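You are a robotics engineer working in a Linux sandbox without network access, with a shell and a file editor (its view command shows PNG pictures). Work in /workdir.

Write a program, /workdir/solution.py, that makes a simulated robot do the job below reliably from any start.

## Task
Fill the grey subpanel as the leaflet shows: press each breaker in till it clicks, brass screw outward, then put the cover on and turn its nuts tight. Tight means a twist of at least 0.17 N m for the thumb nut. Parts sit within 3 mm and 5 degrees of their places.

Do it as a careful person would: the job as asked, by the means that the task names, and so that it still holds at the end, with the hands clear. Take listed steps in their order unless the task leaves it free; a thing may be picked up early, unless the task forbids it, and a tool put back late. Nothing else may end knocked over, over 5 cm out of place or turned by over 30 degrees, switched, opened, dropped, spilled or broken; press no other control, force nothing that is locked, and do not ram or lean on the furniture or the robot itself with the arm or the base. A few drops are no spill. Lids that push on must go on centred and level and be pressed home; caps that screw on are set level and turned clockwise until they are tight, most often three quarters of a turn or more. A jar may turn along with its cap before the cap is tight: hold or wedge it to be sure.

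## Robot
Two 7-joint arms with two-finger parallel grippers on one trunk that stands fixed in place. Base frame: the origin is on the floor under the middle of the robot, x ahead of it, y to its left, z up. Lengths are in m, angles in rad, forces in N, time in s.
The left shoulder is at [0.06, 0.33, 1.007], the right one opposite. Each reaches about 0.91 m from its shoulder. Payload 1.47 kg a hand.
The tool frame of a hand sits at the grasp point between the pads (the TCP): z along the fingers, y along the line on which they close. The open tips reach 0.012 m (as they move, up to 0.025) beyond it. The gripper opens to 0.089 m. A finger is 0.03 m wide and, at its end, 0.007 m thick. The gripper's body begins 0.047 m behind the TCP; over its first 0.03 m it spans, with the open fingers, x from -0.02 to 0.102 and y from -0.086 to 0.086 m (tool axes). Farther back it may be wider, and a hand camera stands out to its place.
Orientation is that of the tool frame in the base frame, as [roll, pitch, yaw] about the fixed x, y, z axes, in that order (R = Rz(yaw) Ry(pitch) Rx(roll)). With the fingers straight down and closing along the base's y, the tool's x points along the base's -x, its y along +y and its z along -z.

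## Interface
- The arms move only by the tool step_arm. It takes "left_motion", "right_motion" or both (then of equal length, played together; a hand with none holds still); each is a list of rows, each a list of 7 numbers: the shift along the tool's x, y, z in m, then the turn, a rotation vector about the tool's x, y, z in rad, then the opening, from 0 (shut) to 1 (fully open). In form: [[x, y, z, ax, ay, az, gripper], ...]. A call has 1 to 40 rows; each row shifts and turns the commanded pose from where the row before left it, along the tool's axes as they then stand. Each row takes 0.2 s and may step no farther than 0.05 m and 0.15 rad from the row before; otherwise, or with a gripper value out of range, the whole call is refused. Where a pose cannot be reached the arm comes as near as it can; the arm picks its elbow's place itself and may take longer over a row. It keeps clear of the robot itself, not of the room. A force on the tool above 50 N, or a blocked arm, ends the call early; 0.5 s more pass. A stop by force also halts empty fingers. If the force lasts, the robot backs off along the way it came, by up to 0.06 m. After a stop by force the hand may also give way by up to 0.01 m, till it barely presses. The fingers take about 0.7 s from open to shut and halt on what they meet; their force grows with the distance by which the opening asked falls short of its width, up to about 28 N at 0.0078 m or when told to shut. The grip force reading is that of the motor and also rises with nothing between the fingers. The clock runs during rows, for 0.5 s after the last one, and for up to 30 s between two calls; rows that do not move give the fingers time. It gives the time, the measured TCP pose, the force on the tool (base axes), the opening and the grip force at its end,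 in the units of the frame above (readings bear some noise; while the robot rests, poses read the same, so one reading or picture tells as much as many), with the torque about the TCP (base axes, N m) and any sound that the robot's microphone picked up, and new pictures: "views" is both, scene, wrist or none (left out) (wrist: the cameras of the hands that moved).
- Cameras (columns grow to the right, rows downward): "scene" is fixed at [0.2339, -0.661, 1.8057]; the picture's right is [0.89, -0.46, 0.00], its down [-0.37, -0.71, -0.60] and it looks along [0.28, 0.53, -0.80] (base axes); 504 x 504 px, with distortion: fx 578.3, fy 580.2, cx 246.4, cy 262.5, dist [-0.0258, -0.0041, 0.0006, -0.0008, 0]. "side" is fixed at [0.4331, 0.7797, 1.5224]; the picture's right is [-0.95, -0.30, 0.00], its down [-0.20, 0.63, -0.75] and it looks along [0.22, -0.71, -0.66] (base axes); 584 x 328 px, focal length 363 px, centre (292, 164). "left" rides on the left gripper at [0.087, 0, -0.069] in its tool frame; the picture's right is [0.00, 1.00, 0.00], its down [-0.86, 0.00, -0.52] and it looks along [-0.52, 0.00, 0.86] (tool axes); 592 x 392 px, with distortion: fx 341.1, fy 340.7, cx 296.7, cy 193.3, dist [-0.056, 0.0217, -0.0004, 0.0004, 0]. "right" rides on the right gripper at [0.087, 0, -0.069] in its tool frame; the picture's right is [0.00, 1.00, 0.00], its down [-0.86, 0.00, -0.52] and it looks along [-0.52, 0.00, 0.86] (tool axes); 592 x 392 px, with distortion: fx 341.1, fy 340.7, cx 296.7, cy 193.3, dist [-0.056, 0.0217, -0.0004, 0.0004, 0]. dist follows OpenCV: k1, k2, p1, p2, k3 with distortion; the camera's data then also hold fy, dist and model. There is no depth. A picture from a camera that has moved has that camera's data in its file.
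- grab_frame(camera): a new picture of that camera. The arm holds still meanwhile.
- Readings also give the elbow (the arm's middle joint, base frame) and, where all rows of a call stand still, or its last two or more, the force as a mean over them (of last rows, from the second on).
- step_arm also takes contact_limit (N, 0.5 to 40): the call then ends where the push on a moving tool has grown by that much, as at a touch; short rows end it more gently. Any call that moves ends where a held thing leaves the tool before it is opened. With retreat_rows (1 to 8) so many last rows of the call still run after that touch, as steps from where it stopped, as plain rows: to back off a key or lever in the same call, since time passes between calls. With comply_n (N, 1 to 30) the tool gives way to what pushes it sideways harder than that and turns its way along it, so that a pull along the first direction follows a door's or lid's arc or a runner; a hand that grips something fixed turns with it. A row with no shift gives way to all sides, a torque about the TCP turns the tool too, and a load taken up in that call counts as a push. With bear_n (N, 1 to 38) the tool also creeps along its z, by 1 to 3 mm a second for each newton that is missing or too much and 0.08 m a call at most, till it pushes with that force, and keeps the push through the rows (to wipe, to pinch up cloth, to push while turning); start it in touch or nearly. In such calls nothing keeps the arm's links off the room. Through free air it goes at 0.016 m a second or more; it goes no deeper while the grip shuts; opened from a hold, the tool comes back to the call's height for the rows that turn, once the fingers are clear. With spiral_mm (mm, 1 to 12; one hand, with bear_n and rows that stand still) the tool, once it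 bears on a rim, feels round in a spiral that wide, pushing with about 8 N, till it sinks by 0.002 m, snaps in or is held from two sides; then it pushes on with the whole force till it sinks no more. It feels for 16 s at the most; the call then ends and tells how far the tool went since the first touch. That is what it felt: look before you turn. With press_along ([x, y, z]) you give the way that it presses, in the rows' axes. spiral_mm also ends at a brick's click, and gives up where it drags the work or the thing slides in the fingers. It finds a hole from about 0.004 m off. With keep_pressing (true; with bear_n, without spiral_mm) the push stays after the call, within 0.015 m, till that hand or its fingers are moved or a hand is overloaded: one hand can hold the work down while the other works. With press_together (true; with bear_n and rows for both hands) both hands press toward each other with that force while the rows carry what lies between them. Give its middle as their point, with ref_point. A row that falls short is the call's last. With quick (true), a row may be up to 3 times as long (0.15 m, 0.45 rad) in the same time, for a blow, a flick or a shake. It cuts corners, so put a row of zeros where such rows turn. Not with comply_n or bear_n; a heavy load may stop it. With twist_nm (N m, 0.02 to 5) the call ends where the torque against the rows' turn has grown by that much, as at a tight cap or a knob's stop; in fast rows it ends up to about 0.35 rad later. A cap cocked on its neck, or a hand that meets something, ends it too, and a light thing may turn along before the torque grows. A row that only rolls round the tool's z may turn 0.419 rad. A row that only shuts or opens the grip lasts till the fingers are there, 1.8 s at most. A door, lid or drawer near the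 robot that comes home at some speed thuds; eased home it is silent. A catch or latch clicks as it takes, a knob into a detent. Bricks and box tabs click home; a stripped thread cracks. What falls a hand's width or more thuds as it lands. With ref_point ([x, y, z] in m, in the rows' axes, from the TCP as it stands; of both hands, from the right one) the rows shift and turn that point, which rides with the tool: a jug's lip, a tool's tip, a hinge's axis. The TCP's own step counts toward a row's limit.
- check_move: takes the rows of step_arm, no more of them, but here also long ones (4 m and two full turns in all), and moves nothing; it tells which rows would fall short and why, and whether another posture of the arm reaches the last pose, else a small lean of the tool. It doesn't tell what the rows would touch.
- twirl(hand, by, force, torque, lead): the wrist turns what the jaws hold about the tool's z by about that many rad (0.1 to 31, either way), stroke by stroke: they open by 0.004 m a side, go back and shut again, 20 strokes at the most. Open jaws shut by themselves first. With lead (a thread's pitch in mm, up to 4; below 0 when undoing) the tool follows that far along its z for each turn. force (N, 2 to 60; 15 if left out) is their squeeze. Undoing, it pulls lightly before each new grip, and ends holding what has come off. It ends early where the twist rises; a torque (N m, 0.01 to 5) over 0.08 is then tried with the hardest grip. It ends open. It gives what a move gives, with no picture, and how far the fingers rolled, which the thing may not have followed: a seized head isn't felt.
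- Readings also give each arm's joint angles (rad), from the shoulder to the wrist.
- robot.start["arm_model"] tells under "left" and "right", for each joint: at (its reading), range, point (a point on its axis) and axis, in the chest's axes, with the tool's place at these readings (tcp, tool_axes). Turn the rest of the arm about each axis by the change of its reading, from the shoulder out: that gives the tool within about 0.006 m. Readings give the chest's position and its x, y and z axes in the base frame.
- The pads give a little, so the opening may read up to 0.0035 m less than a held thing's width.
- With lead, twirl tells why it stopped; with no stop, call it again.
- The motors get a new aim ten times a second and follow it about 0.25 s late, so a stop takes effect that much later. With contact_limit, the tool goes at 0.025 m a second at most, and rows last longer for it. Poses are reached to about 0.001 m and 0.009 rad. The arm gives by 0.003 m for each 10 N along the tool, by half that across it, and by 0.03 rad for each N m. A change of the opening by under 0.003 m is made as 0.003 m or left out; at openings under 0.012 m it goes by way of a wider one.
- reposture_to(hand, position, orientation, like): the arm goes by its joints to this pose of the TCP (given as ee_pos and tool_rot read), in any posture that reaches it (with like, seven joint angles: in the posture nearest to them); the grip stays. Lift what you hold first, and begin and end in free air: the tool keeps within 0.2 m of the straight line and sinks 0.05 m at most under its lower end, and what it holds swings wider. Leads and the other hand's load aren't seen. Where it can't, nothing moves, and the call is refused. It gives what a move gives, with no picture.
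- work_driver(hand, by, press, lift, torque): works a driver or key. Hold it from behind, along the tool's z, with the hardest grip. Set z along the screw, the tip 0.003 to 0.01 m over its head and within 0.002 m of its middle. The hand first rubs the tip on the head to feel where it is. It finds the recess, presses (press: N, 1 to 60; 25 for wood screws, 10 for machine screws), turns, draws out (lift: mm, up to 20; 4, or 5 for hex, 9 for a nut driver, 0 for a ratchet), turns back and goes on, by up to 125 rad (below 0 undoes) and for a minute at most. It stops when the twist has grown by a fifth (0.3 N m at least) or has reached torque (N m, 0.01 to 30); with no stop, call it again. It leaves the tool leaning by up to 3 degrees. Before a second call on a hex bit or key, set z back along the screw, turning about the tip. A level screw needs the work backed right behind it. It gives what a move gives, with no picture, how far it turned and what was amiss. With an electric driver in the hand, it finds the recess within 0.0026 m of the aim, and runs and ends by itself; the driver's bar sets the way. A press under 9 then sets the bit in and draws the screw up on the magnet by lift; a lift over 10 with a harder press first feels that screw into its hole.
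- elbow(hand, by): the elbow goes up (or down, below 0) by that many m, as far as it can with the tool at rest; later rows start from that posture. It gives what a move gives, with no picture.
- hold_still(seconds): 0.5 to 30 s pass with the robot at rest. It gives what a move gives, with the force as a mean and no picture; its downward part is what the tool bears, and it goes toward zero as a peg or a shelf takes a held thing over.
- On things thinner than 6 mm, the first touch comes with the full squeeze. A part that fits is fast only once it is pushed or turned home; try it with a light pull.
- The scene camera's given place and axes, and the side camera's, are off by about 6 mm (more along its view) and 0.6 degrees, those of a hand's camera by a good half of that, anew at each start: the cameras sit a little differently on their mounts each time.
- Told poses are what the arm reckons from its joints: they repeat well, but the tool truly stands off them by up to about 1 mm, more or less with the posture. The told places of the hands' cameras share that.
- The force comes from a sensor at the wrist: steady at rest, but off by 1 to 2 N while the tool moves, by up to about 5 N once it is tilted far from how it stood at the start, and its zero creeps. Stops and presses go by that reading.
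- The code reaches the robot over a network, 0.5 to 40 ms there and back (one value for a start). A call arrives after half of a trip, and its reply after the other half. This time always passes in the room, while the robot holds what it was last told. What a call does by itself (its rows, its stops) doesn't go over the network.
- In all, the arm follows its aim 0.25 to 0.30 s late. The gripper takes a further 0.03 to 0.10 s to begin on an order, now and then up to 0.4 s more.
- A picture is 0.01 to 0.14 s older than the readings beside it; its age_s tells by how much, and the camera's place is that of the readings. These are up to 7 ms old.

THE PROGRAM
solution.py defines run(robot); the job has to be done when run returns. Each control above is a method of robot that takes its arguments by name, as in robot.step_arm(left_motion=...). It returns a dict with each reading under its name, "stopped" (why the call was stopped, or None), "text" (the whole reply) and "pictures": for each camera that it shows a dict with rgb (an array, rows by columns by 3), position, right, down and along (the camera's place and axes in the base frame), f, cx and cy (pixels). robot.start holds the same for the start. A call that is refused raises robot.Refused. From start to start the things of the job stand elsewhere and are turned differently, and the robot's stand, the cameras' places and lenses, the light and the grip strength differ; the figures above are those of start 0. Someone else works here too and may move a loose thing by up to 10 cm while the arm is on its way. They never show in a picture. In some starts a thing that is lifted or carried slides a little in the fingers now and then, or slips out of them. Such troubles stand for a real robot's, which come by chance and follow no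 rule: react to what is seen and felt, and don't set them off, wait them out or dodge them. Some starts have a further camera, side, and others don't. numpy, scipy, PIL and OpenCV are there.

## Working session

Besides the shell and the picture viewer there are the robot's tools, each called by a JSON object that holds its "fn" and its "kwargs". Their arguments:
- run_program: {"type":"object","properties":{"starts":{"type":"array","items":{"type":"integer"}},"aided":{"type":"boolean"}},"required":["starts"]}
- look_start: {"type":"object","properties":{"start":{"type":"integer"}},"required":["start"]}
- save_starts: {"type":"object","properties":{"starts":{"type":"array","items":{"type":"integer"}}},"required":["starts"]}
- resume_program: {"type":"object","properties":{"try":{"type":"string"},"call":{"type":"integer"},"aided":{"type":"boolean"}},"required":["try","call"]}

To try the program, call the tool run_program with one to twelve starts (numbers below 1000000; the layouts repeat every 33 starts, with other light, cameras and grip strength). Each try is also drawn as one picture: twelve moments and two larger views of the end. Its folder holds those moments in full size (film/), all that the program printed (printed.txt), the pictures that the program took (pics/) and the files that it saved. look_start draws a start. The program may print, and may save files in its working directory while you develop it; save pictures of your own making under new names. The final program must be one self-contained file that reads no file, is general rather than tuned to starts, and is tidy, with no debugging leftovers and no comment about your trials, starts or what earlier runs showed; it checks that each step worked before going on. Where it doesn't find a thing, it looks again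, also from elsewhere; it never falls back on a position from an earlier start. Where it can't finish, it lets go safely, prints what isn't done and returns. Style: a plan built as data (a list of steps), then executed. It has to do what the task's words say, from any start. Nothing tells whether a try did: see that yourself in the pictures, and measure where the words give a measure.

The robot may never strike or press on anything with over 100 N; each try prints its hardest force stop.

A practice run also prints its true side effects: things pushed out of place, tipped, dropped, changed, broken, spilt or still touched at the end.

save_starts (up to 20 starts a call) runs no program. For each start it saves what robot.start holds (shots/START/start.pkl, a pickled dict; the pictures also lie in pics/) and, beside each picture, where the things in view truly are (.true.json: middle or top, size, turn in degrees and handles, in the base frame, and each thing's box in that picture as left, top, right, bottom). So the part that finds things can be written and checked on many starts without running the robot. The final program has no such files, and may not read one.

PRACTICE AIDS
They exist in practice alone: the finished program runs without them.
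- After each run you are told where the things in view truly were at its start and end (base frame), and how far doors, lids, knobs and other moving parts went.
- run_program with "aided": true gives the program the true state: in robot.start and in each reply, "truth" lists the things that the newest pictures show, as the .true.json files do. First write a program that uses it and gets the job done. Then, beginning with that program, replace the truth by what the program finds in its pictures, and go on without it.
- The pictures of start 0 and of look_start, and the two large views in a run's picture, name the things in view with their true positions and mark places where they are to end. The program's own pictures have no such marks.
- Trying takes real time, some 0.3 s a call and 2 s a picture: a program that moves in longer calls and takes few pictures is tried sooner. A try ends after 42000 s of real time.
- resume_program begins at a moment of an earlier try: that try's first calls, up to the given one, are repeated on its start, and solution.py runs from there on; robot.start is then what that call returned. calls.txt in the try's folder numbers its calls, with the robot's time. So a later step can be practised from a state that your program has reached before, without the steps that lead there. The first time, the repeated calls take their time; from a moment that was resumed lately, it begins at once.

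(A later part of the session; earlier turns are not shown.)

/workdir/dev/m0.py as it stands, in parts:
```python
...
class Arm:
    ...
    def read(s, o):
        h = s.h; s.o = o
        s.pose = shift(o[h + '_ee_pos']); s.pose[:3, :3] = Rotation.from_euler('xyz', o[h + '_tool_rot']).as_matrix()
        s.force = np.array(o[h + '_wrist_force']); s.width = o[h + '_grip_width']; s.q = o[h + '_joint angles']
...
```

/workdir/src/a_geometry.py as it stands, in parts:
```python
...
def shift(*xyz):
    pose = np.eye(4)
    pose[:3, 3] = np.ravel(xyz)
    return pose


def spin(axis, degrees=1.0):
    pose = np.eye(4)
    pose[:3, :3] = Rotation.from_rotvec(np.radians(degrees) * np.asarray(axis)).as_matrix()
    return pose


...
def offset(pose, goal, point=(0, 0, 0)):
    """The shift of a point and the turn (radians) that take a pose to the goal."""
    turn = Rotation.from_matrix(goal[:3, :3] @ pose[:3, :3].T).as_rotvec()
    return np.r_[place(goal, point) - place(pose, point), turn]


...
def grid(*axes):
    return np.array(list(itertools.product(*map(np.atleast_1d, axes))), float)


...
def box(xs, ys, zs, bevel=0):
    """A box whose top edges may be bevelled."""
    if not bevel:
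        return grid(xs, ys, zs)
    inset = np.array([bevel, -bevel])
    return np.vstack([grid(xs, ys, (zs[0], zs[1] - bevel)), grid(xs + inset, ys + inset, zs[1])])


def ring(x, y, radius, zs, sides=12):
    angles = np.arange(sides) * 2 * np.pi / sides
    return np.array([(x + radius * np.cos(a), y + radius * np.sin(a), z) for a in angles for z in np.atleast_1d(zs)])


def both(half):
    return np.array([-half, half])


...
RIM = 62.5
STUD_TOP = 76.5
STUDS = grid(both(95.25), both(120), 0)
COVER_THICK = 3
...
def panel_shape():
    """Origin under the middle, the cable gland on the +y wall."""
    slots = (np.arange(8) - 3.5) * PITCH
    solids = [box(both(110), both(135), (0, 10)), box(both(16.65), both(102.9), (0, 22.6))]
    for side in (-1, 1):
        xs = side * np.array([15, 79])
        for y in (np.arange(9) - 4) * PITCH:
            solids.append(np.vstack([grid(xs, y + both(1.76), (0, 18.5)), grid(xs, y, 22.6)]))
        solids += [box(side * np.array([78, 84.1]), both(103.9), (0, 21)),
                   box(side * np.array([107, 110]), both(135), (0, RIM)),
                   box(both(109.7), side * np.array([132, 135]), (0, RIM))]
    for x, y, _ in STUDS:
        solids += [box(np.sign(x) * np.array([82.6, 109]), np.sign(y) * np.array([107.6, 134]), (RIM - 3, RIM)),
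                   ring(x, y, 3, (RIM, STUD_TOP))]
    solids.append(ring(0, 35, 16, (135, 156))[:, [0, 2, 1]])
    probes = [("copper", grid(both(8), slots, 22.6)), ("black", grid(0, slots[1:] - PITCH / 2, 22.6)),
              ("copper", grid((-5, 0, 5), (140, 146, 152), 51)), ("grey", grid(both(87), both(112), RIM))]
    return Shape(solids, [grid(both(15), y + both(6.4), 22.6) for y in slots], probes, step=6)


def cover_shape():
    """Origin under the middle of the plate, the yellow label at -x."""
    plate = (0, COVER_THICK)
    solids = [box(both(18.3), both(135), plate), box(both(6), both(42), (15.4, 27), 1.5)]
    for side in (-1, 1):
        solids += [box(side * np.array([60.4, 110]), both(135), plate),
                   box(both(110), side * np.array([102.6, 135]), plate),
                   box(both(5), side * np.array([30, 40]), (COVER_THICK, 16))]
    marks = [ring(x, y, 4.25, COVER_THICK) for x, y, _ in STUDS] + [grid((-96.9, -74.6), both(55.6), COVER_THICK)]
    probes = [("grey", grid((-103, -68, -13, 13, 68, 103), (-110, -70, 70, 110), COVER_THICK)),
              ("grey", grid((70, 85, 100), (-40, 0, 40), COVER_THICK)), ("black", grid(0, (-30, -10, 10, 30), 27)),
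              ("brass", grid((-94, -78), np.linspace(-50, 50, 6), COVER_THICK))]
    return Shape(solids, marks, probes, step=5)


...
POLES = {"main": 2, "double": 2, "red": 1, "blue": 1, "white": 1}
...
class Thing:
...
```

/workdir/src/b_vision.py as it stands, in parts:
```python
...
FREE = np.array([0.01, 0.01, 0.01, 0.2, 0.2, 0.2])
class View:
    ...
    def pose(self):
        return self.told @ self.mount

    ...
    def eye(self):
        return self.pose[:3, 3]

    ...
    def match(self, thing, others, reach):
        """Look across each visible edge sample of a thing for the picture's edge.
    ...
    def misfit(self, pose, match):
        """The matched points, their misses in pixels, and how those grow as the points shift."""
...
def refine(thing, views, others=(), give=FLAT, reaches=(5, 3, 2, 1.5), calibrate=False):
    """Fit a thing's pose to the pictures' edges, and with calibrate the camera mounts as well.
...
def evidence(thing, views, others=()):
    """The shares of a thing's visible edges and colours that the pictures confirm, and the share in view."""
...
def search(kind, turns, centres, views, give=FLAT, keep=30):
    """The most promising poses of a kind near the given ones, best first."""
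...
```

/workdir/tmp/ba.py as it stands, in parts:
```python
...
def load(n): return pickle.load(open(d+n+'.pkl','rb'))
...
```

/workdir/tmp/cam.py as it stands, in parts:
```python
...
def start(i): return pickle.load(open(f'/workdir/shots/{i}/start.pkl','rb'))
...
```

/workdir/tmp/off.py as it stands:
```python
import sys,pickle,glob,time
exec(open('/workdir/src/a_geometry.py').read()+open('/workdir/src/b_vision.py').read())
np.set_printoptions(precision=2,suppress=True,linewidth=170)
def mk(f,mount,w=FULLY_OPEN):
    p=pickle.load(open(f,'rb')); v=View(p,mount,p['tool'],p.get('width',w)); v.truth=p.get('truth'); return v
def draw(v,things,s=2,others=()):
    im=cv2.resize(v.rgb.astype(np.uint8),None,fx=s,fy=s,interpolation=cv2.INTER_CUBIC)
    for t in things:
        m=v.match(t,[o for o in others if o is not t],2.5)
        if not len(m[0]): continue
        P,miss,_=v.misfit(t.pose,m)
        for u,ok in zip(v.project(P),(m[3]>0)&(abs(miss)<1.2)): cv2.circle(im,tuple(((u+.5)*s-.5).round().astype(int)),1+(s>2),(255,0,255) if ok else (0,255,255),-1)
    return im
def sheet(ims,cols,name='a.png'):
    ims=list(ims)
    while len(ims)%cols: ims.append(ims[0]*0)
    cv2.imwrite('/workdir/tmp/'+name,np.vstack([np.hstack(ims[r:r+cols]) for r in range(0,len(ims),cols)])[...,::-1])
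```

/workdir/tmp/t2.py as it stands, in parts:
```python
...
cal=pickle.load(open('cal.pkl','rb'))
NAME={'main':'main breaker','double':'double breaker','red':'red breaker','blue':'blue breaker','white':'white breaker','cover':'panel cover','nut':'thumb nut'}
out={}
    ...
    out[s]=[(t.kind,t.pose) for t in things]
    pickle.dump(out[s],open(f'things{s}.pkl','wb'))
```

```bash
cd /workdir/tmp; cat > t3.py <<'EOF'
from off import *
cal=pickle.load(open('cal.pkl','rb')); cal2={}
U=np.array([1000,1000,1000,57.3,57.3,57.3])
for s in range(200,210):
    M0,P=cal[s]
    for h in 'lr':
        M=np.eye(4); V=[mk(f'../runs/018_start{s}/{h}{i}.pkl',M) for i in range(2,9)]
        p=Thing('panel',P)
        refine(p,V,give=np.array([.02,.02,.02,.002,.002,.1]),reaches=(10,7,5,3,2,1.5,1.5),calibrate=True)
        D=[]
        for v in V:
            q=refine(Thing('panel',p.pose),[v],give=FREE,reaches=(3,2,1.5)); D.append(offset(p.pose,q.pose,(0,0,0.03))*U)
        print(s,h,p.pose[:3,3]*1000,offset(np.eye(4),p.pose)[3:]*57.3,(offset(np.eye(4),M)*U).round(1),'rms',np.sqrt(np.mean(np.square(D),0)))
        cal2[s,h]=(M,p.pose)
pickle.dump(cal2,open('cal2.pkl','wb'))
EOF
python3 t3.py
```

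```text
200 l [714.41 -20.57 739.51] [ 0.05 -0.02  0.03] [ 1.5  2.5  2.8  0.2 -0.4  0.1] rms [0.1  0.28 0.27 0.13 0.08 0.04]
200 r [715.02 -20.59 738.9 ] [-0.08 -0.07 -0.12] [-3.5 -1.2 -0.8  0.   0.3  0. ] rms [0.16 0.15 0.25 0.14 0.19 0.04]
201 l [715.92 -19.59 739.85] [-0.04  0.1  -0.04] [ 2.2 -1.4 -1.2 -0.2  0.5 -0.2] rms [0.18 0.13 0.3  0.13 0.14 0.04]
201 r [714.4  -20.72 740.56] [-0.04  0.03 -0.06] [ 0.2 -0.7 -6.7 -0.1 -0.4 -0.2] rms [0.08 0.07 0.13 0.08 0.08 0.02]
202 l [714.99 -19.83 740.87] [ 0.17 -0.08  0.16] [-1.8  2.   5.4  0.  -0.  -0.2] rms [0.19 0.31 0.49 0.1  0.11 0.05]
202 r [714.77 -19.97 738.21] [ 0.21  0.07 -0.16] [ 2.1  1.3 -5.   0.3  0.1 -0.3] rms [0.19 0.07 0.24 0.09 0.12 0.04]
203 l [714.27 -22.02 741.26] [ 0.08  0.2  -0.06] [ 1.8 -1.4 -4.1 -0.4 -0.1 -0.1] rms [0.4  0.26 0.68 0.23 0.2  0.06]
203 r [715.79 -19.55 739.15] [ 0.03 -0.06 -0.05] [ 2.   1.3 -0.1 -0.  -0.1 -0.3] rms [0.27 0.28 0.27 0.1  0.13 0.05]
204 l [714.42 -20.28 739.46] [-0.07  0.2  -0.09] [-4.3 -1.5  5.9  0.   0.1 -0.1] rms [0.25 0.21 0.38 0.18 0.18 0.08]
204 r [715.61 -19.58 740.69] [-0.02  0.05 -0.18] [ 1.4 -2.8  0.1 -0.5  0.3  0.7] rms [0.13 0.25 0.52 0.09 0.15 0.06]
205 l [714.35 -20.54 741.8 ] [-0.42 -0.24 -0.68] [-9.2  0.6  5.   0.1  1.5  1. ] rms [0.59 0.57 1.63 0.51 0.97 0.31]
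205 r [715.46 -20.14 740.98] [-0.13  0.27 -0.06] [-0.6 -1.9 -6.9 -0.2 -0.1  0.4] rms [0.27 0.37 0.66 0.17 0.24 0.06]
206 l [715.26 -19.93 739.93] [ 0.01  0.06 -0.05] [ 2.8 -1.6 -3.7  0.1  0.2  0. ] rms [0.09 0.19 0.17 0.11 0.08 0.03]
206 r [714.62 -21.   740.24] [-0.11  0.07 -0.07] [3.2 2.9 2.6 0.3 0.1 0. ] rms [0.13 0.07 0.18 0.06 0.11 0.02]
207 l [715.79 -19.15 740.51] [0.16 0.13 0.18] [-1.  -1.5 -7.5 -0.2  0.1 -0.1] rms [0.11 0.2  0.14 0.16 0.16 0.09]
207 r [716.43 -21.15 740.51] [-0.11  0.01 -0.12] [-0.2 -4.7  0.4 -0.4 -0.1  0.2] rms [0.19 0.26 0.28 0.13 0.18 0.06]
208 l [714.57 -19.6  740.77] [ 0.06  0.14 -0.03] [-3.7  4.3  3.4 -0.1  0.3  0.3] rms [0.13 0.14 0.1  0.1  0.13 0.04]
208 r [715.32 -20.42 739.85] [ 0.02  0.15 -0.16] [-1.9  2.2  1.  -0.3 -0.1  0.1] rms [0.12 0.16 0.22 0.13 0.15 0.04]
209 l [714.73 -19.07 738.71] [ 0.21 -0.03  0.1 ] [ 0.9 -0.3 -4.1 -0.2 -0.5 -0. ] rms [0.4  0.24 0.53 0.15 0.07 0.03]
209 r [713.72 -21.71 741.18] [-0.    0.01 -0.28] [-2.5  2.5 -4.   0.2  0.1 -0.2] rms [0.28 0.2  0.3  0.11 0.13 0.02]
```

```bash
cd /workdir/tmp; cat > t3.py <<'EOF'
from off import *
cal=pickle.load(open('cal.pkl','rb')); cal2={}
U=np.array([1000,1000,1000,57.3,57.3,57.3])
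for s in (201,203,205,209):
    M0,P=cal[s]
    for h in 'lr':
        M=np.eye(4); V=[mk(f'../runs/018_start{s}/{h}{i}.pkl',M) for i in range(2,9)]
        for R in [(10,7,5,3,2,1.5,1.5),(14,12,10,8,7,6,5,4,3,2,1.5),(8,8,8,8,6,6,6,4,4,3,3,2,2,1.5)]:
            M[:]=np.eye(4); p=Thing('panel',P)
            refine(p,V,give=np.array([.02,.02,.02,.002,.002,.1]),reaches=R,calibrate=True)
            print(s,h,p.pose[:3,3]*1000,offset(np.eye(4),p.pose)[3:]*57.3,(offset(np.eye(4),M)*U).round(1),np.array([evidence(p,[v])[0] for v in V]))
EOF
python3 t3.py
```

```text
201 l [715.92 -19.59 739.85] [-0.04  0.1  -0.04] [ 2.2 -1.4 -1.2 -0.2  0.5 -0.2] [0.89 0.84 0.84 0.83 0.84 0.82 0.84]
201 l [715.92 -19.59 739.83] [-0.04  0.1  -0.04] [ 2.2 -1.4 -1.2 -0.2  0.5 -0.2] [0.89 0.84 0.85 0.83 0.85 0.82 0.84]
201 l [715.92 -19.59 739.83] [-0.04  0.1  -0.04] [ 2.2 -1.4 -1.2 -0.2  0.5 -0.2] [0.89 0.84 0.85 0.83 0.85 0.82 0.84]
201 r [714.4  -20.72 740.56] [-0.04  0.03 -0.06] [ 0.2 -0.7 -6.7 -0.1 -0.4 -0.2] [0.95 0.89 0.91 0.87 0.9  0.9  0.84]
201 r [714.4  -20.72 740.56] [-0.04  0.03 -0.06] [ 0.2 -0.7 -6.7 -0.1 -0.4 -0.2] [0.95 0.89 0.91 0.87 0.89 0.9  0.84]
201 r [714.4  -20.72 740.56] [-0.04  0.03 -0.06] [ 0.1 -0.7 -6.7 -0.1 -0.4 -0.2] [0.95 0.89 0.91 0.87 0.89 0.9  0.84]
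203 l [714.27 -22.02 741.26] [ 0.08  0.2  -0.06] [ 1.8 -1.4 -4.1 -0.4 -0.1 -0.1] [0.87 0.83 0.64 0.83 0.7  0.85 0.79]
203 l [714.28 -22.02 741.22] [ 0.08  0.2  -0.05] [ 1.8 -1.4 -4.  -0.4 -0.1 -0.1] [0.86 0.84 0.65 0.83 0.71 0.85 0.79]
203 l [714.27 -22.02 741.26] [ 0.08  0.2  -0.06] [ 1.8 -1.4 -4.1 -0.4 -0.1 -0.1] [0.87 0.84 0.65 0.83 0.7  0.85 0.79]
203 r [715.79 -19.55 739.15] [ 0.03 -0.06 -0.05] [ 2.   1.3 -0.1 -0.  -0.1 -0.3] [0.92 0.86 0.88 0.87 0.88 0.88 0.86]
203 r [715.77 -19.53 739.13] [ 0.03 -0.06 -0.05] [ 2.   1.3 -0.1 -0.  -0.1 -0.3] [0.92 0.87 0.87 0.88 0.88 0.88 0.86]
203 r [715.78 -19.54 739.13] [ 0.03 -0.06 -0.05] [ 2.   1.3 -0.1 -0.  -0.1 -0.3] [0.92 0.86 0.87 0.87 0.88 0.88 0.86]
205 l [714.35 -20.54 741.8 ] [-0.42 -0.24 -0.68] [-9.2  0.6  5.   0.1  1.5  1. ] [0.61 0.63 0.65 0.66 0.59 0.63 0.58]
205 l [714.91 -20.34 740.18] [-0.01 -0.01 -0.05] [-1.  -0.6  8.9 -0.3 -0.5  0.6] [0.85 0.88 0.92 0.88 0.88 0.91 0.85]
205 l [714.91 -20.34 740.18] [-0.01 -0.   -0.05] [-1.  -0.6  8.9 -0.3 -0.5  0.6] [0.85 0.88 0.91 0.88 0.87 0.9  0.85]
205 r [715.46 -20.14 740.98] [-0.13  0.27 -0.06] [-0.6 -1.9 -6.9 -0.2 -0.1  0.4] [0.92 0.86 0.85 0.83 0.87 0.85 0.64]
205 r [715.46 -20.14 740.96] [-0.13  0.27 -0.06] [-0.6 -1.8 -6.9 -0.2 -0.1  0.4] [0.92 0.85 0.85 0.83 0.86 0.85 0.64]
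205 r [715.45 -20.14 740.97] [-0.13  0.27 -0.06] [-0.6 -1.9 -6.9 -0.2 -0.1  0.4] [0.92 0.85 0.86 0.83 0.87 0.85 0.64]
209 l [714.73 -19.07 738.71] [ 0.21 -0.03  0.1 ] [ 0.9 -0.3 -4.1 -0.2 -0.5 -0. ] [0.87 0.88 0.89 0.72 0.88 0.88 0.86]
209 l [714.76 -19.09 738.71] [ 0.21 -0.03  0.1 ] [ 0.9 -0.4 -4.1 -0.2 -0.5 -0. ] [0.87 0.87 0.89 0.73 0.88 0.88 0.86]
209 l [714.74 -19.08 738.72] [ 0.21 -0.03  0.1 ] [ 0.9 -0.4 -4.1 -0.2 -0.5 -0. ] [0.87 0.87 0.89 0.73 0.88 0.88 0.87]
209 r [713.72 -21.71 741.18] [-0.    0.01 -0.28] [-2.5  2.5 -4.   0.2  0.1 -0.2] [0.88 0.84 0.84 0.85 0.85 0.84 0.83]
209 r [713.71 -21.72 741.17] [-0.    0.01 -0.28] [-2.5  2.5 -4.   0.2  0.1 -0.2] [0.89 0.83 0.84 0.85 0.85 0.84 0.84]
209 r [713.71 -21.71 741.18] [-0.    0.01 -0.28] [-2.5  2.5 -4.   0.2  0.1 -0.2] [0.89 0.83 0.84 0.85 0.85 0.84 0.84]
```

```bash
cd /workdir/tmp; cat > t4.py <<'EOF'
from off import *
from scipy.optimize import least_squares
cal=pickle.load(open('cal.pkl','rb'))
import collections
OBS=collections.defaultdict(list)
def collect(kind,t,v,others=()):
    m=v.match(t,others,2.5)
    if not len(m[0]): return
    P,miss,sl=v.misfit(t.pose,m); sl=sl@t.pose[:3,:3]*1e-3
    k=m[3]>0.3
    OBS[kind].append(np.c_[m[0]*1000,sl,miss,m[3]][k])
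for s in (200,201,202,204,206,207,208):
    M0,P=cal[s]
    for h in 'lr':
        M=M0[h].copy(); V=[mk(f'../runs/018_start{s}/{h}{i}.pkl',M) for i in range(9)]
        for v in V[2:]:
            q=refine(Thing('panel',P),[v],give=FREE,reaches=(4,3,2,1.5)); collect('panel',q,v)
        if h=='l':
            for v in V[:3]:
                q=refine(Thing('cover',shift(0.77,0.302,0.754)),[v],give=FREE,reaches=(5,4,3,2,1.5)); collect('cover',q,v)
pickle.dump({k:np.vstack(v) for k,v in OBS.items()},open('obs.pkl','wb'))
EOF
python3 t4.py; cat > t5.py <<'EOF'
from off import *
from scipy.optimize import least_squares
O=pickle.load(open('obs.pkl','rb'))
def fit(kind,name,sel,basis):
    o=O[kind]; o=o[sel(*o[:,:3].T)]
    if len(o)<8: print(name,'few'); return
    x,y,z=o[:,:3].T; B=np.array([np.stack(np.broadcast_arrays(*b,x)[:3],1) for b in basis(x,y,z)])
    J=np.einsum('kni,ni->nk',B,o[:,3:6]); r=least_squares(lambda p:np.r_[o[:,7]*(J@p+o[:,6]),p*0.5],np.zeros(len(B)),loss='cauchy',f_scale=0.4)
    print('%-28s'%(kind+' '+name),len(o),r.x,np.median(abs(r.fun)).round(2))
eq=lambda a,b:abs(a-b)<0.05
XZ=lambda x,y,z:[(1,0,0),(0,0,1)]; YZ=lambda x,y,z:[(0,1,0),(0,0,1)]
def ringfit(kind,name,cx,cy,R,zz):
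    fit(kind,name,lambda x,y,z:(abs(np.hypot(x-cx,y-cy)-R)<0.3)&zz(z),lambda x,y,z:[(1,0,0),(0,1,0),((x-cx)/R,(y-cy)/R,0),(0,0,1)])
if __name__=='__main__':
  for s in(-1,1):
    for nm,xx,zz in[('tab',15,22.6),('bus',16.65,22.6),('rail in',78,21),('rail out',84.1,21),('wall in',107,62.5),('wall out',110,62.5),('gusset',82.6,62.5)]:
        fit('panel',f'{nm} x{s*xx}',lambda x,y,z:eq(x,s*xx)&eq(z,zz),XZ)
    for nm,yy,zz in[('bus',102.9,22.6),('wall in',132,62.5),('wall out',135,62.5),('gusset',107.6,62.5)]:
        fit('panel',f'{nm} y{s*yy}',lambda x,y,z:eq(y,s*yy)&eq(z,zz),YZ)
    for xx in(18.3,60.4,110): fit('cover',f'x{s*xx}',lambda x,y,z:eq(x,s*xx)&eq(z,3),XZ)
    for yy in(55.6,102.6,135): fit('cover',f'y{s*yy}',lambda x,y,z:eq(y,s*yy)&eq(z,3),YZ)
  for xx in(-96.9,-74.6): fit('cover',f'x{xx}',lambda x,y,z:eq(x,xx)&eq(z,3),XZ)
  for x0,y0,_ in STUDS:
    ringfit('panel',f'stud {x0} {y0}',x0,y0,3,lambda z:z>63); ringfit('cover',f'hole {x0} {y0}',x0,y0,4.25,lambda z:z>2)
EOF
python3 t5.py
```

```text
panel tab x-15               1535 [-0.12 -0.08] 0.19
panel bus x-16.65            3304 [ 0.56 -3.26] 0.83
panel rail in x-78           3238 [0.12 0.21] 0.15
panel rail out x-84.1        3304 [-0.    0.01] 0.1
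panel wall in x-107          3054 [-0.1  -0.18] 0.16
panel wall out x-110         2973 [0.12 0.18] 0.1
panel gusset x-82.6          542 [-0.32  0.37] 0.19
panel bus y-102.9            552 [0.3  0.25] 0.27
panel wall in y-132          2057 [-0.15 -0.27] 0.14
panel wall out y-135         1927 [-0.01  0.11] 0.13
panel gusset y-107.6         439 [-0.38  0.29] 0.22
cover x-18.3                 882 [-0.13 -0.39] 0.14
cover x-60.4                 881 [ 0.03 -0.65] 0.14
cover x-110                  1299 [-0.1  -0.42] 0.09
cover y-55.6                 84 [0.55 0.2 ] 0.15
cover y-102.6                361 [ 0.42 -0.39] 0.22
cover y-135                  1212 [-0.08 -0.2 ] 0.07
panel tab x15                1559 [0.22 0.77] 0.29
panel bus x16.65             3304 [ 0.02 -1.58] 0.56
panel rail in x78            2842 [ 0.01 -0.05] 0.11
panel rail out x84.1         2875 [0.02 0.01] 0.12
panel wall in x107           2569 [ 0.12 -0.23] 0.12
panel wall out x110          2565 [-0.08  0.12] 0.09
panel gusset x82.6           433 [0.1 0.5] 0.26
panel bus y102.9             576 [ 0.61 -0.75] 0.22
panel wall in y132           2405 [ 0.08 -0.24] 0.15
panel wall out y135          2238 [-0.1   0.15] 0.15
panel gusset y107.6          556 [0.39 0.23] 0.21
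cover x18.3                  882 [0.06 0.04] 0.14
cover x60.4                  588 [-0.19  0.28] 0.18
cover x110                   924 [ 0.18 -0.41] 0.08
cover y55.6                  84 [-0.46  0.47] 0.12
cover y102.6                 350 [-0.45 -0.1 ] 0.12
cover y135                   1321 [0.01 0.02] 0.08
cover x-96.9                 462 [-0.1  -0.09] 0.09
cover x-74.6                 462 [-0.11  0.68] 0.1
panel stud -95.25 -120.0     692 [0.16 0.02 0.1  0.4 ] 0.31
cover hole -95.25 -120.0     171 [ 0.4   0.16 -0.25  0.12] 0.15
panel stud -95.25 120.0      872 [0.12 0.05 0.12 0.21] 0.27
cover hole -95.25 120.0      252 [ 0.39 -0.16 -0.34  0.  ] 0.15
panel stud 95.25 -120.0      551 [-0.13 -0.01  0.04  0.21] 0.23
cover hole 95.25 -120.0      168 [-0.39  0.17 -0.19 -0.15] 0.12
panel stud 95.25 120.0       612 [-0.12  0.17  0.03  0.06] 0.2
cover hole 95.25 120.0       168 [-0.44 -0.15 -0.15  0.08] 0.14
```

```bash
cd /workdir/src; python3 - <<'EOF'
import re
s=open('a_geometry.py').read()
s=s.replace('STUDS = grid(both(95.25), both(120), 0)','STUDS = grid(both(95), both(120), 0)').replace('STUD_TOP = 76.5','STUD_TOP = 76.7')
s=s.replace('box(both(16.65), both(102.9), (0, 22.6))]','box(both(15.1), both(102.9), (0, 22.6))]').replace('grid(both(15), y + both(6.4), 22.6)','grid(both(15.1), y + both(6.4), 22.6)')
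s=s.replace('np.array([82.6, 109])','np.array([83, 109])').replace('np.array([107.6, 134])','np.array([108, 134])')
s=s.replace('ring(x, y, 4.25, COVER_THICK)','ring(x, y, 4.1, COVER_THICK)').replace('grid((-96.9, -74.6), both(55.6), COVER_THICK)','grid((-97, -75), both(55.1), COVER_THICK)').replace('[102.6, 135]','[102.2, 135]').replace('[60.4, 110]','[60.3, 110]')
open('a_geometry.py','w').write(s)
EOF
cd ../tmp; cat > t6.py <<'EOF'
from off import *
import collections
OBS=collections.defaultdict(list)
KIND={'main breaker':'main','double breaker':'double','red breaker':'red','blue breaker':'blue','white breaker':'white'}
def collect(kind,t,v,others=()):
    m=v.match(t,others,3)
    if not len(m[0]): return
    P,miss,sl=v.misfit(t.pose,m); sl=sl@t.pose[:3,:3]*1e-3
    k=m[3]>0.3
    OBS[kind].append(np.c_[m[0]*1000,sl,miss,m[3]][k])
ims=[]
for f in sorted(glob.glob('../runs/017_*/hover*.pkl')+glob.glob('../runs/017_*/pre*.pkl')):
    p=pickle.load(open(f,'rb')); tcp=p['tool'][:3,3]
    t=min([u for u in p['truth'] if u['name'] in KIND],key=lambda u:norm(u['centre']-tcp+[0,0,0.035])); k=KIND[t['name']]
    if t['tilt']>3 or norm((t['centre']-tcp)[:2])>0.02: continue
    v=mk(f,np.eye(4),POLES[k]*0.025+0.009*('pre' in f))
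    c=search(k,spin(Z,t['yaw']-90)[None,:3,:3].repeat(75,0),t['centre']+grid((-.004,0,.004),np.arange(-2,3)*.002,np.arange(-2,3)*.004),[v],give=np.array([1,1,1,.01,.01,.01]),keep=4)
    q=refine(c[0],[v],give=FREE,reaches=(6,5,4,3,2,2)); e=evidence(q,[v])
    if e[0]>0.5: collect(POLES[k],q,v)
    if '105' in f and 'hover' in f: print(f[-20:],k,np.array(e),(q.centre-t['centre'])*1000); ims.append(draw(v,[q],3)[480:,590:1190])
sheet([ims[i] for i in(0,1,3,5,7,12)],3)
cal=pickle.load(open('cal.pkl','rb'))
for s in(200,201,206):
    M,P=cal[s]; T=[Thing(*a) for a in pickle.load(open(f'things{s}.pkl','rb'))]
    for h in 'lr':
        for i in range(4):
            v=mk(f'../runs/018_start{s}/{h}{i}.pkl',M[h])
            for t in T:
                if t.kind in POLES: collect(POLES[t.kind],t,v,[o for o in T if o is not t])
pickle.dump({k:np.vstack(v) for k,v in OBS.items()},open('obs.pkl','wb'))
EOF
python3 t6.py; cat > t7.py <<'EOF'
from t5 import *
import t5
O['s']=O[1];O['d']=O[2]
for k,half in(('s',12.4),('d',25.1)):
    for s in(-1,1):
        for xx,zz in[(38,51),(38,15),(20,51),(20,62.85),(18.65,64.2)]: fit(k,f'x{s*xx} z{zz}',lambda x,y,z:eq(x,s*xx)&eq(z,zz),XZ)
    for yy,zz in[(half,51),(half,15),(half-.3,62.85),(half-1.65,64.2),(half-7,70.7),(half-6,69.7),(half-2,0)]: fit(k,f'y{yy:.1f} z{zz}',lambda x,y,z:eq(abs(y),yy)&eq(z,zz),lambda x,y,z:[(0,np.sign(y),0),(0,0,1)])
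    for xx,zz in[(4.7,64.2),(4.7,69.7),(5.7,70.7),(10.5,70.7),(11.5,69.7),(11.5,64.2)]: fit(k,f'x{xx} z{zz}',lambda x,y,z:eq(x,xx)&eq(z,zz),XZ)
    ringfit(k,'screw',29,0 if k=='s' else 12.7,3.4,lambda z:z>50)
EOF
python3 t7.py
```

```text
_start105/hover0.pkl main [0.53 0.9  0.32] [ 3.25  1.15 -3.34]
_start105/hover1.pkl double [0.76 0.87 0.39] [ 2.88 -2.79  5.17]
start105/hover10.pkl blue [0.68 0.75 0.43] [0.18 1.57 1.49]
start105/hover11.pkl white [0.84 0.75 0.37] [2.65 2.95 1.89]
start105/hover12.pkl white [0.89 0.5  0.31] [2.2  2.49 1.85]
_start105/hover2.pkl double [0.86 0.87 0.26] [ 2.76 -0.47  7.01]
_start105/hover3.pkl red [0.9  0.88 0.27] [2.24 2.8  1.84]
_start105/hover4.pkl red [0.91 0.74 0.38] [2.55 3.41 1.4 ]
_start105/hover5.pkl red [0.87 0.72 0.31] [3.18 3.16 1.48]
_start105/hover6.pkl red [0.77 0.8  0.31] [0.28 3.44 0.72]
_start105/hover7.pkl blue [0.88 0.87 0.28] [2.61 2.91 1.82]
_start105/hover8.pkl blue [0.75 0.73 0.34] [ 0.6   1.64 -0.52]
_start105/hover9.pkl blue [0.65 0.71 0.32] [-2.18  2.16 -4.92]
s x-38 z51                   1246 [-0.02 -0.17] 0.28
s x-38 z15                   628 [0.04 0.1 ] 0.14
s x-20 z51                   676 [ 0.17 -0.17] 0.24
s x-20 z62.85                1152 [-0.01 -0.34] 0.24
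s x-18.65 z64.2              1019 [-0.   0.1] 0.25
s x38 z51                    1018 [-0.02 -0.18] 0.22
s x38 z15                    829 [-0.08 -0.56] 0.2
s x20 z51                    513 [-0.03  0.35] 0.14
s x20 z62.85                 1097 [ 0.04 -0.34] 0.3
s x18.65 z64.2               943 [-0.    0.06] 0.28
s y12.4 z51                  4188 [ 0.03 -0.37] 0.31
s y12.4 z15                  2270 [-0.07 -0.11] 0.2
s y12.1 z62.85               3307 [ 0.03 -0.21] 0.23
s y10.8 z64.2                3003 [ 0.14 -0.04] 0.38
s y5.4 z70.7                 558 [-0.1 -0.1] 0.58
s y6.4 z69.7                 557 [ 0.01 -0.65] 0.23
s y10.4 z0                   1323 [-0.05  1.71] 0.33
s x4.7 z64.2                 568 [-0.19  1.08] 0.28
s x4.7 z69.7                 577 [-0.22 -0.3 ] 0.23
s x5.7 z70.7                 546 [-0.05  0.15] 0.45
s x10.5 z70.7                565 [0.13 0.67] 0.44
s x11.5 z69.7                584 [ 0.09 -0.38] 0.25
s x11.5 z64.2                265 [0.05 1.23] 0.17
s screw                      1098 [0.86 0.02 0.   0.79] 0.41
d x-38 z51                   718 [0.15 0.14] 0.36
d x-38 z15                   417 [-0.01  0.31] 0.18
d x-20 z51                   416 [ 0.7  -1.22] 0.42
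d x-20 z62.85                755 [-0.02 -0.14] 0.27
d x-18.65 z64.2              709 [-0.03  0.16] 0.61
d x38 z51                    661 [-0.09 -0.05] 0.32
d x38 z15                    263 [-0.05 -0.76] 0.21
d x20 z51                    283 [ 0.01 -1.66] 0.34
d x20 z62.85                 652 [ 0.15 -0.16] 0.38
d x18.65 z64.2               606 [-0.    0.14] 0.23
d y25.1 z51                  1223 [ 0.01 -0.35] 0.36
d y25.1 z15                  723 [-0.13 -0.28] 0.28
d y24.8 z62.85               859 [ 0.01 -0.05] 0.31
d y23.5 z64.2                768 [ 0.21 -0.3 ] 0.37
d y18.1 z70.7                147 [-0.09  0.23] 0.4
d y19.1 z69.7                138 [ 0.09 -0.45] 0.4
d y23.1 z0                   414 [-0.32  0.87] 0.37
d x4.7 z64.2                 355 [-0.27  1.1 ] 0.32
d x4.7 z69.7                 539 [-0.22 -0.18] 0.36
d x5.7 z70.7                 469 [-0.05  0.14] 0.41
d x10.5 z70.7                466 [-0.06  0.62] 0.33
d x11.5 z69.7                525 [ 0.18 -0.25] 0.45
d x11.5 z64.2                230 [0.03 1.5 ] 0.23
d screw                      298 [ 0.96 -0.07  0.08  1.12] 0.39
```

View /workdir/tmp/a.png

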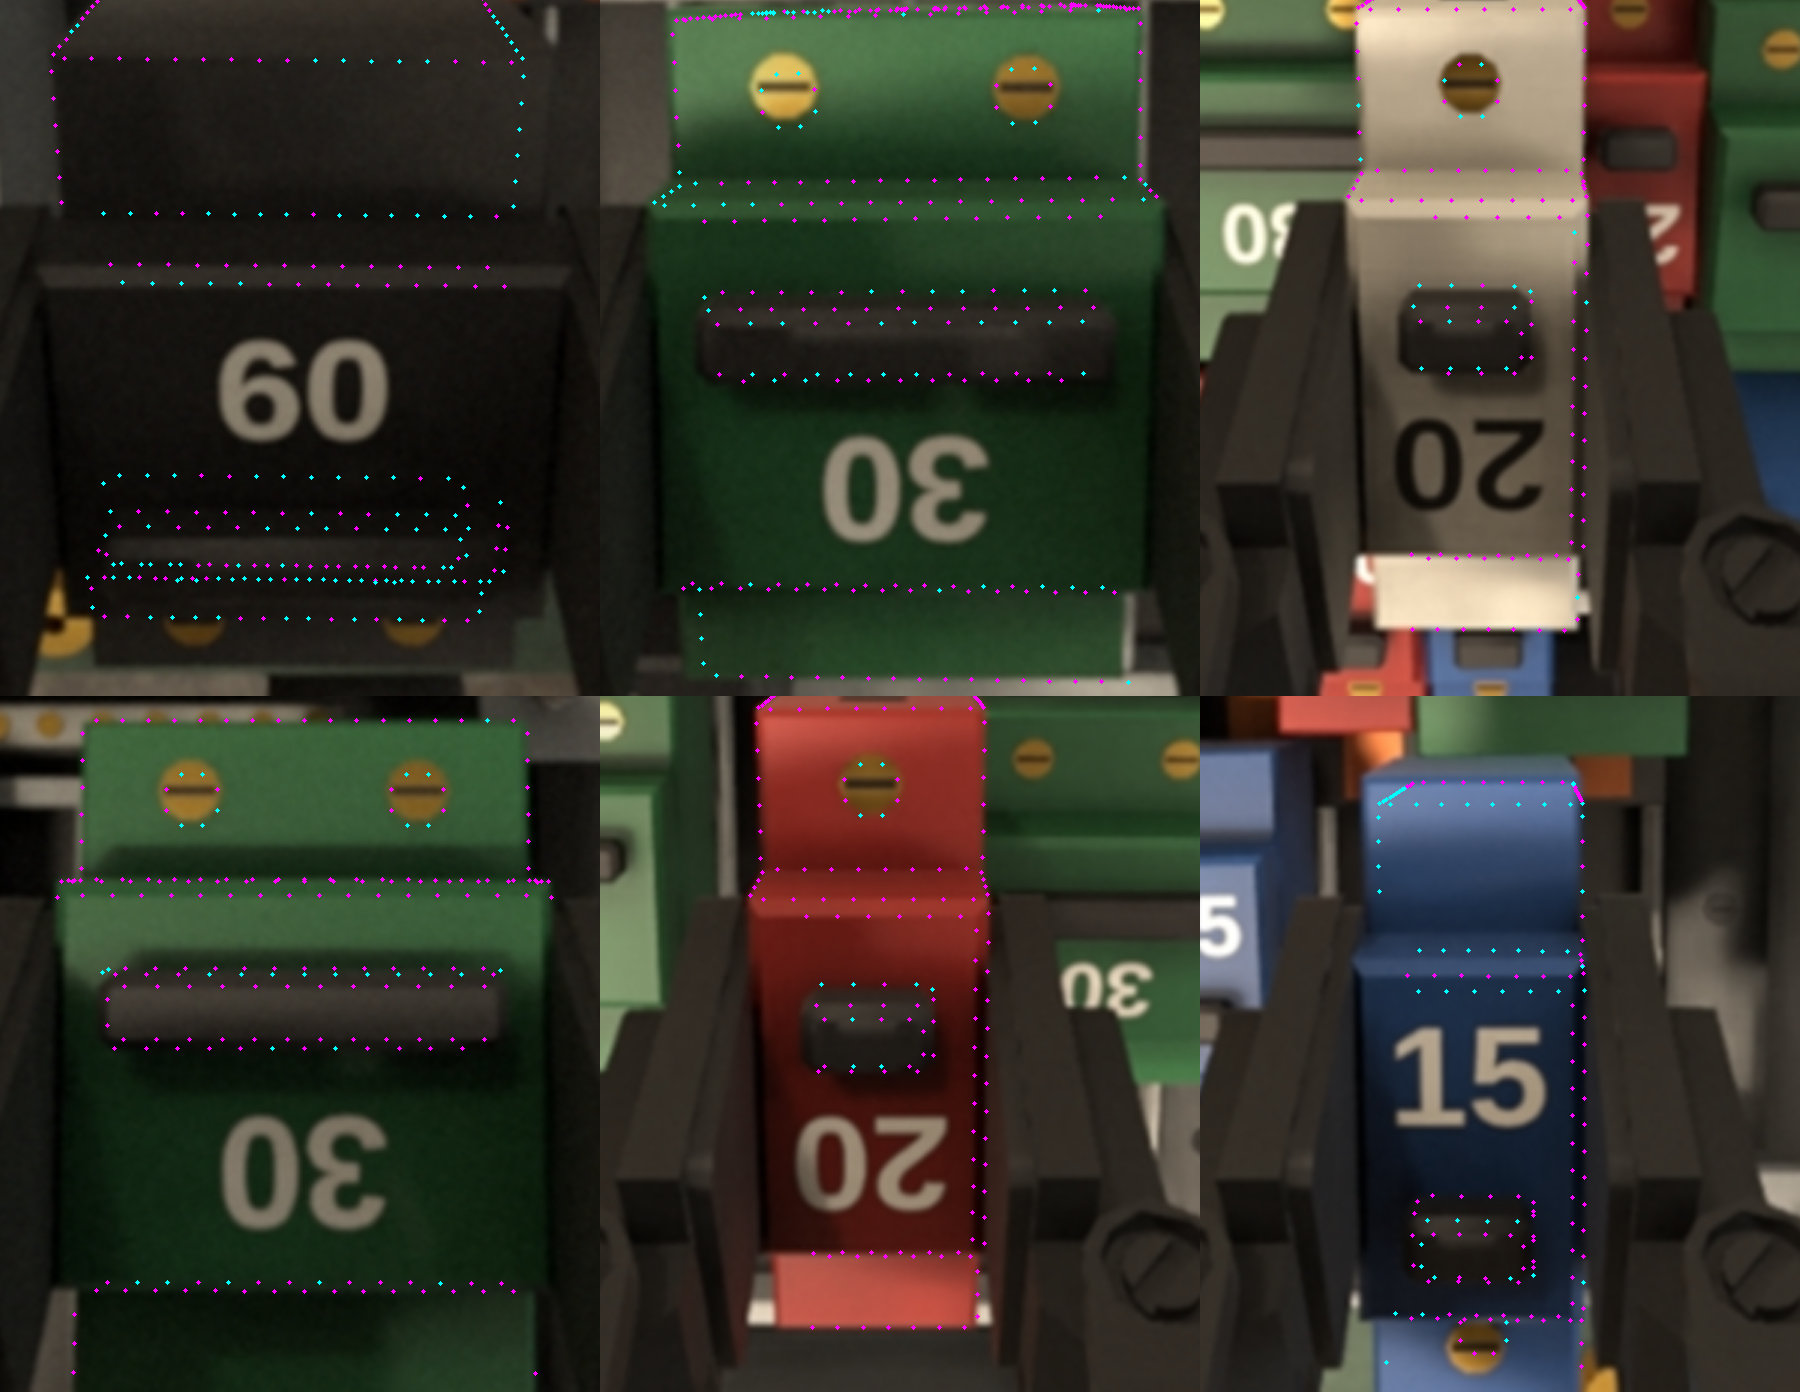

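```bash
cd /workdir; python3 -c "
import pickle,numpy as np
s=pickle.load(open('shots/0/start.pkl','rb'))
for h in('left','right'):
    m=s['arm_model'][h]
    print(h,{k:(v if k!='joints' else [j['range'] for j in v]) for k,v in m.items()})
print([k for k in s])
"; cat dev/kin0.py; grep -n check_move dev/*.py | head
```

```text
left {'at': [1.09868, -0.4386, -0.41417, 2.03348, -0.17209, 1.51477, -2.41257], 'range': [[-3.05433, 3.05433], [-2.02458, 2.05949], [-3.05433, 3.05433], [-0.05236, 3.15905], [-3.05433, 3.05433], [-1.65806, 3.10669], [-3.05433, 3.05433]], 'point': [[0.06, 0.33, 0.0], [0.06, 0.33, 0.0], [0.0034, 0.4408, 0.2653], [0.042, 0.4117, 0.2857], [0.3089, 0.1908, 0.3427], [0.3089, 0.1908, 0.3427], [0.3656, 0.1401, 0.2457]], 'axis': [[0.0, 0.0, -1.0], [0.8906, 0.4547, 0.0], [0.1931, -0.3783, -0.9053], [0.6496, 0.7408, -0.1709], [-0.7442, 0.6656, 0.0562], [0.6667, 0.7454, 0.0], [0.0001, -0.0001, 1.0]], 'slides': [False, False, False, False, False, False, False], 'tcp': [0.3656, 0.1401, 0.0959], 'tool_axes': [[-1.0, 0.0007, 0.0001], [0.0007, 1.0, 0.0001], [-0.0001, 0.0001, -1.0]]}
right {'at': [-0.24155, 0.1501, -0.53704, 1.7462, 0.08063, 1.26676, 2.34363], 'range': [[-3.05433, 3.05433], [-2.02458, 2.05949], [-3.05433, 3.05433], [-0.05236, 3.15905], [-3.05433, 3.05433], [-1.65806, 3.10669], [-3.05433, 3.05433]], 'point': [[0.06, -0.33, 0.0], [0.06, -0.33, 0.0], [0.1025, -0.3405, 0.2897], [0.1394, -0.3772, 0.283], [0.3883, -0.6234, 0.2543], [0.3883, -0.6234, 0.2543], [0.4414, -0.6778, 0.1573]], 'axis': [[0.0, 0.0, 1.0], [0.2393, 0.971, 0.0], [0.1452, -0.0358, 0.9888], [0.6967, 0.7133, -0.0765], [0.6664, -0.683, -0.299], [0.7158, 0.6983, 0.0003], [0.0005, -0.0001, -1.0]], 'slides': [False, False, False, False, False, False, False], 'tcp': [0.4414, -0.6778, 0.0075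], 'tool_axes': [[-1.0, -0.0002, -0.0005], [-0.0002, 1.0, -0.0001], [0.0005, -0.0001, -1.0]]}
['stopped', 'text', 'clock', 'left_ee_pos', 'left_tool_rot', 'left_wrist_force', 'left_moment', 'left_grip_width', 'left_grasp_force', 'left_joint angles', 'left_elbow', 'right_ee_pos', 'right_tool_rot', 'right_wrist_force', 'right_moment', 'right_grip_width', 'right_grasp_force', 'right_joint angles', 'right_elbow', 'chest position', 'chest axes', 'pictures', 'arm_model']
class Kin:
    def __init__(s,robot_start,h):
        m=robot_start['arm_model'][h]
        C=np.array(robot_start['chest axes']).T; c=np.array(robot_start['chest position'])
        s.at=np.array(m['at']); s.lo,s.hi=np.array(m['range']).T
        s.pt=np.array(m['point'])@C.T+c; ax=np.array(m['axis'])@C.T; s.ax=ax/np.linalg.norm(ax,axis=1)[:,None]
        s.tcp=C@np.array(m['tcp'])+c; u,_,vt=np.linalg.svd(C@np.array(m['tool_axes']).T); s.R0=u@vt
        s.h=h
    def fk(s,q):
        Rs=Rot.from_rotvec(s.ax*(np.asarray(q)-s.at)[:,None]).as_matrix()
        R=np.eye(3); t=np.zeros(3); P=np.zeros((7,3)); A=np.zeros((7,3))
        for i in range(7):
            P[i]=R@s.pt[i]+t; A[i]=R@s.ax[i]
            t=t+R@(s.pt[i]-Rs[i]@s.pt[i]); R=R@Rs[i]
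        return R@s.tcp+t,R@s.R0,P,A
    def ik(s,p,R,q0,rest=None,it=60):
        q=np.array(q0,float)
        for k in range(it):
            p1,R1,P,A=s.fk(q)
            e=np.r_[p-p1,0.3*Rot.from_matrix(R@R1.T).as_rotvec()]
            J=np.vstack([np.cross(A,p1-P).T,0.3*A.T])
            Ji=J.T@np.linalg.inv(J@J.T+1e-4*np.eye(6))
            dq=Ji@e
            if k<it-15:
                g=np.zeros(7); g[2]=-q[2]*0.3
                dq+=(np.eye(7)-np.linalg.pinv(J)@J)@g
            dq*=min(1,0.4/max(np.abs(dq).max(),1e-9))
            q=np.clip(q+dq,s.lo+0.03,s.hi-0.03); q[3]=max(q[3],0.4)
        p1,R1,_,_=s.fk(q)
        return q,np.linalg.norm(p1-p)+0.3*Rot.from_matrix(R@R1.T).magnitude()
    def solve(s,p,R):
        best=None
        sg=1 if s.h=='right' else -1
        az=np.arctan2(p[1]-s.pt[0][1],p[0]-s.pt[0][0]); ax=np.arctan2(R[1,0],R[0,0])
        q7=(az-ax+np.pi)%(2*np.pi)-np.pi
        q,e=s.ik(p,R,[sg*az,0.6,0,1.3,0,1.2,np.clip(sg*q7,-2.9,2.9)])
        return q,e
def tool(heading,lean):
    """tool x towards heading (deg), the wrist leaning back from it by lean"""
    return Rz(heading)@Ry(-lean)@np.array([[1.,0,0],[0,-1,0],[0,0,-1]])
```

```bash
cd /workdir; grep -rn "check_move" dev/*.py runs/*/calls.txt | head -3; grep -rn "short" runs/*/printed.txt | cut -c1-400 | head -5; cat runs/017_start107/calls.txt | sed -n 60,66p | cut -c1-200
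```

```text
60 73.2 s step_arm
61 73.9 s step_arm
62 74.7 s step_arm
63 75.4 s step_arm
64 77.6 s step_arm
65 83.8 s step_arm
66 84.7 s step_arm
```

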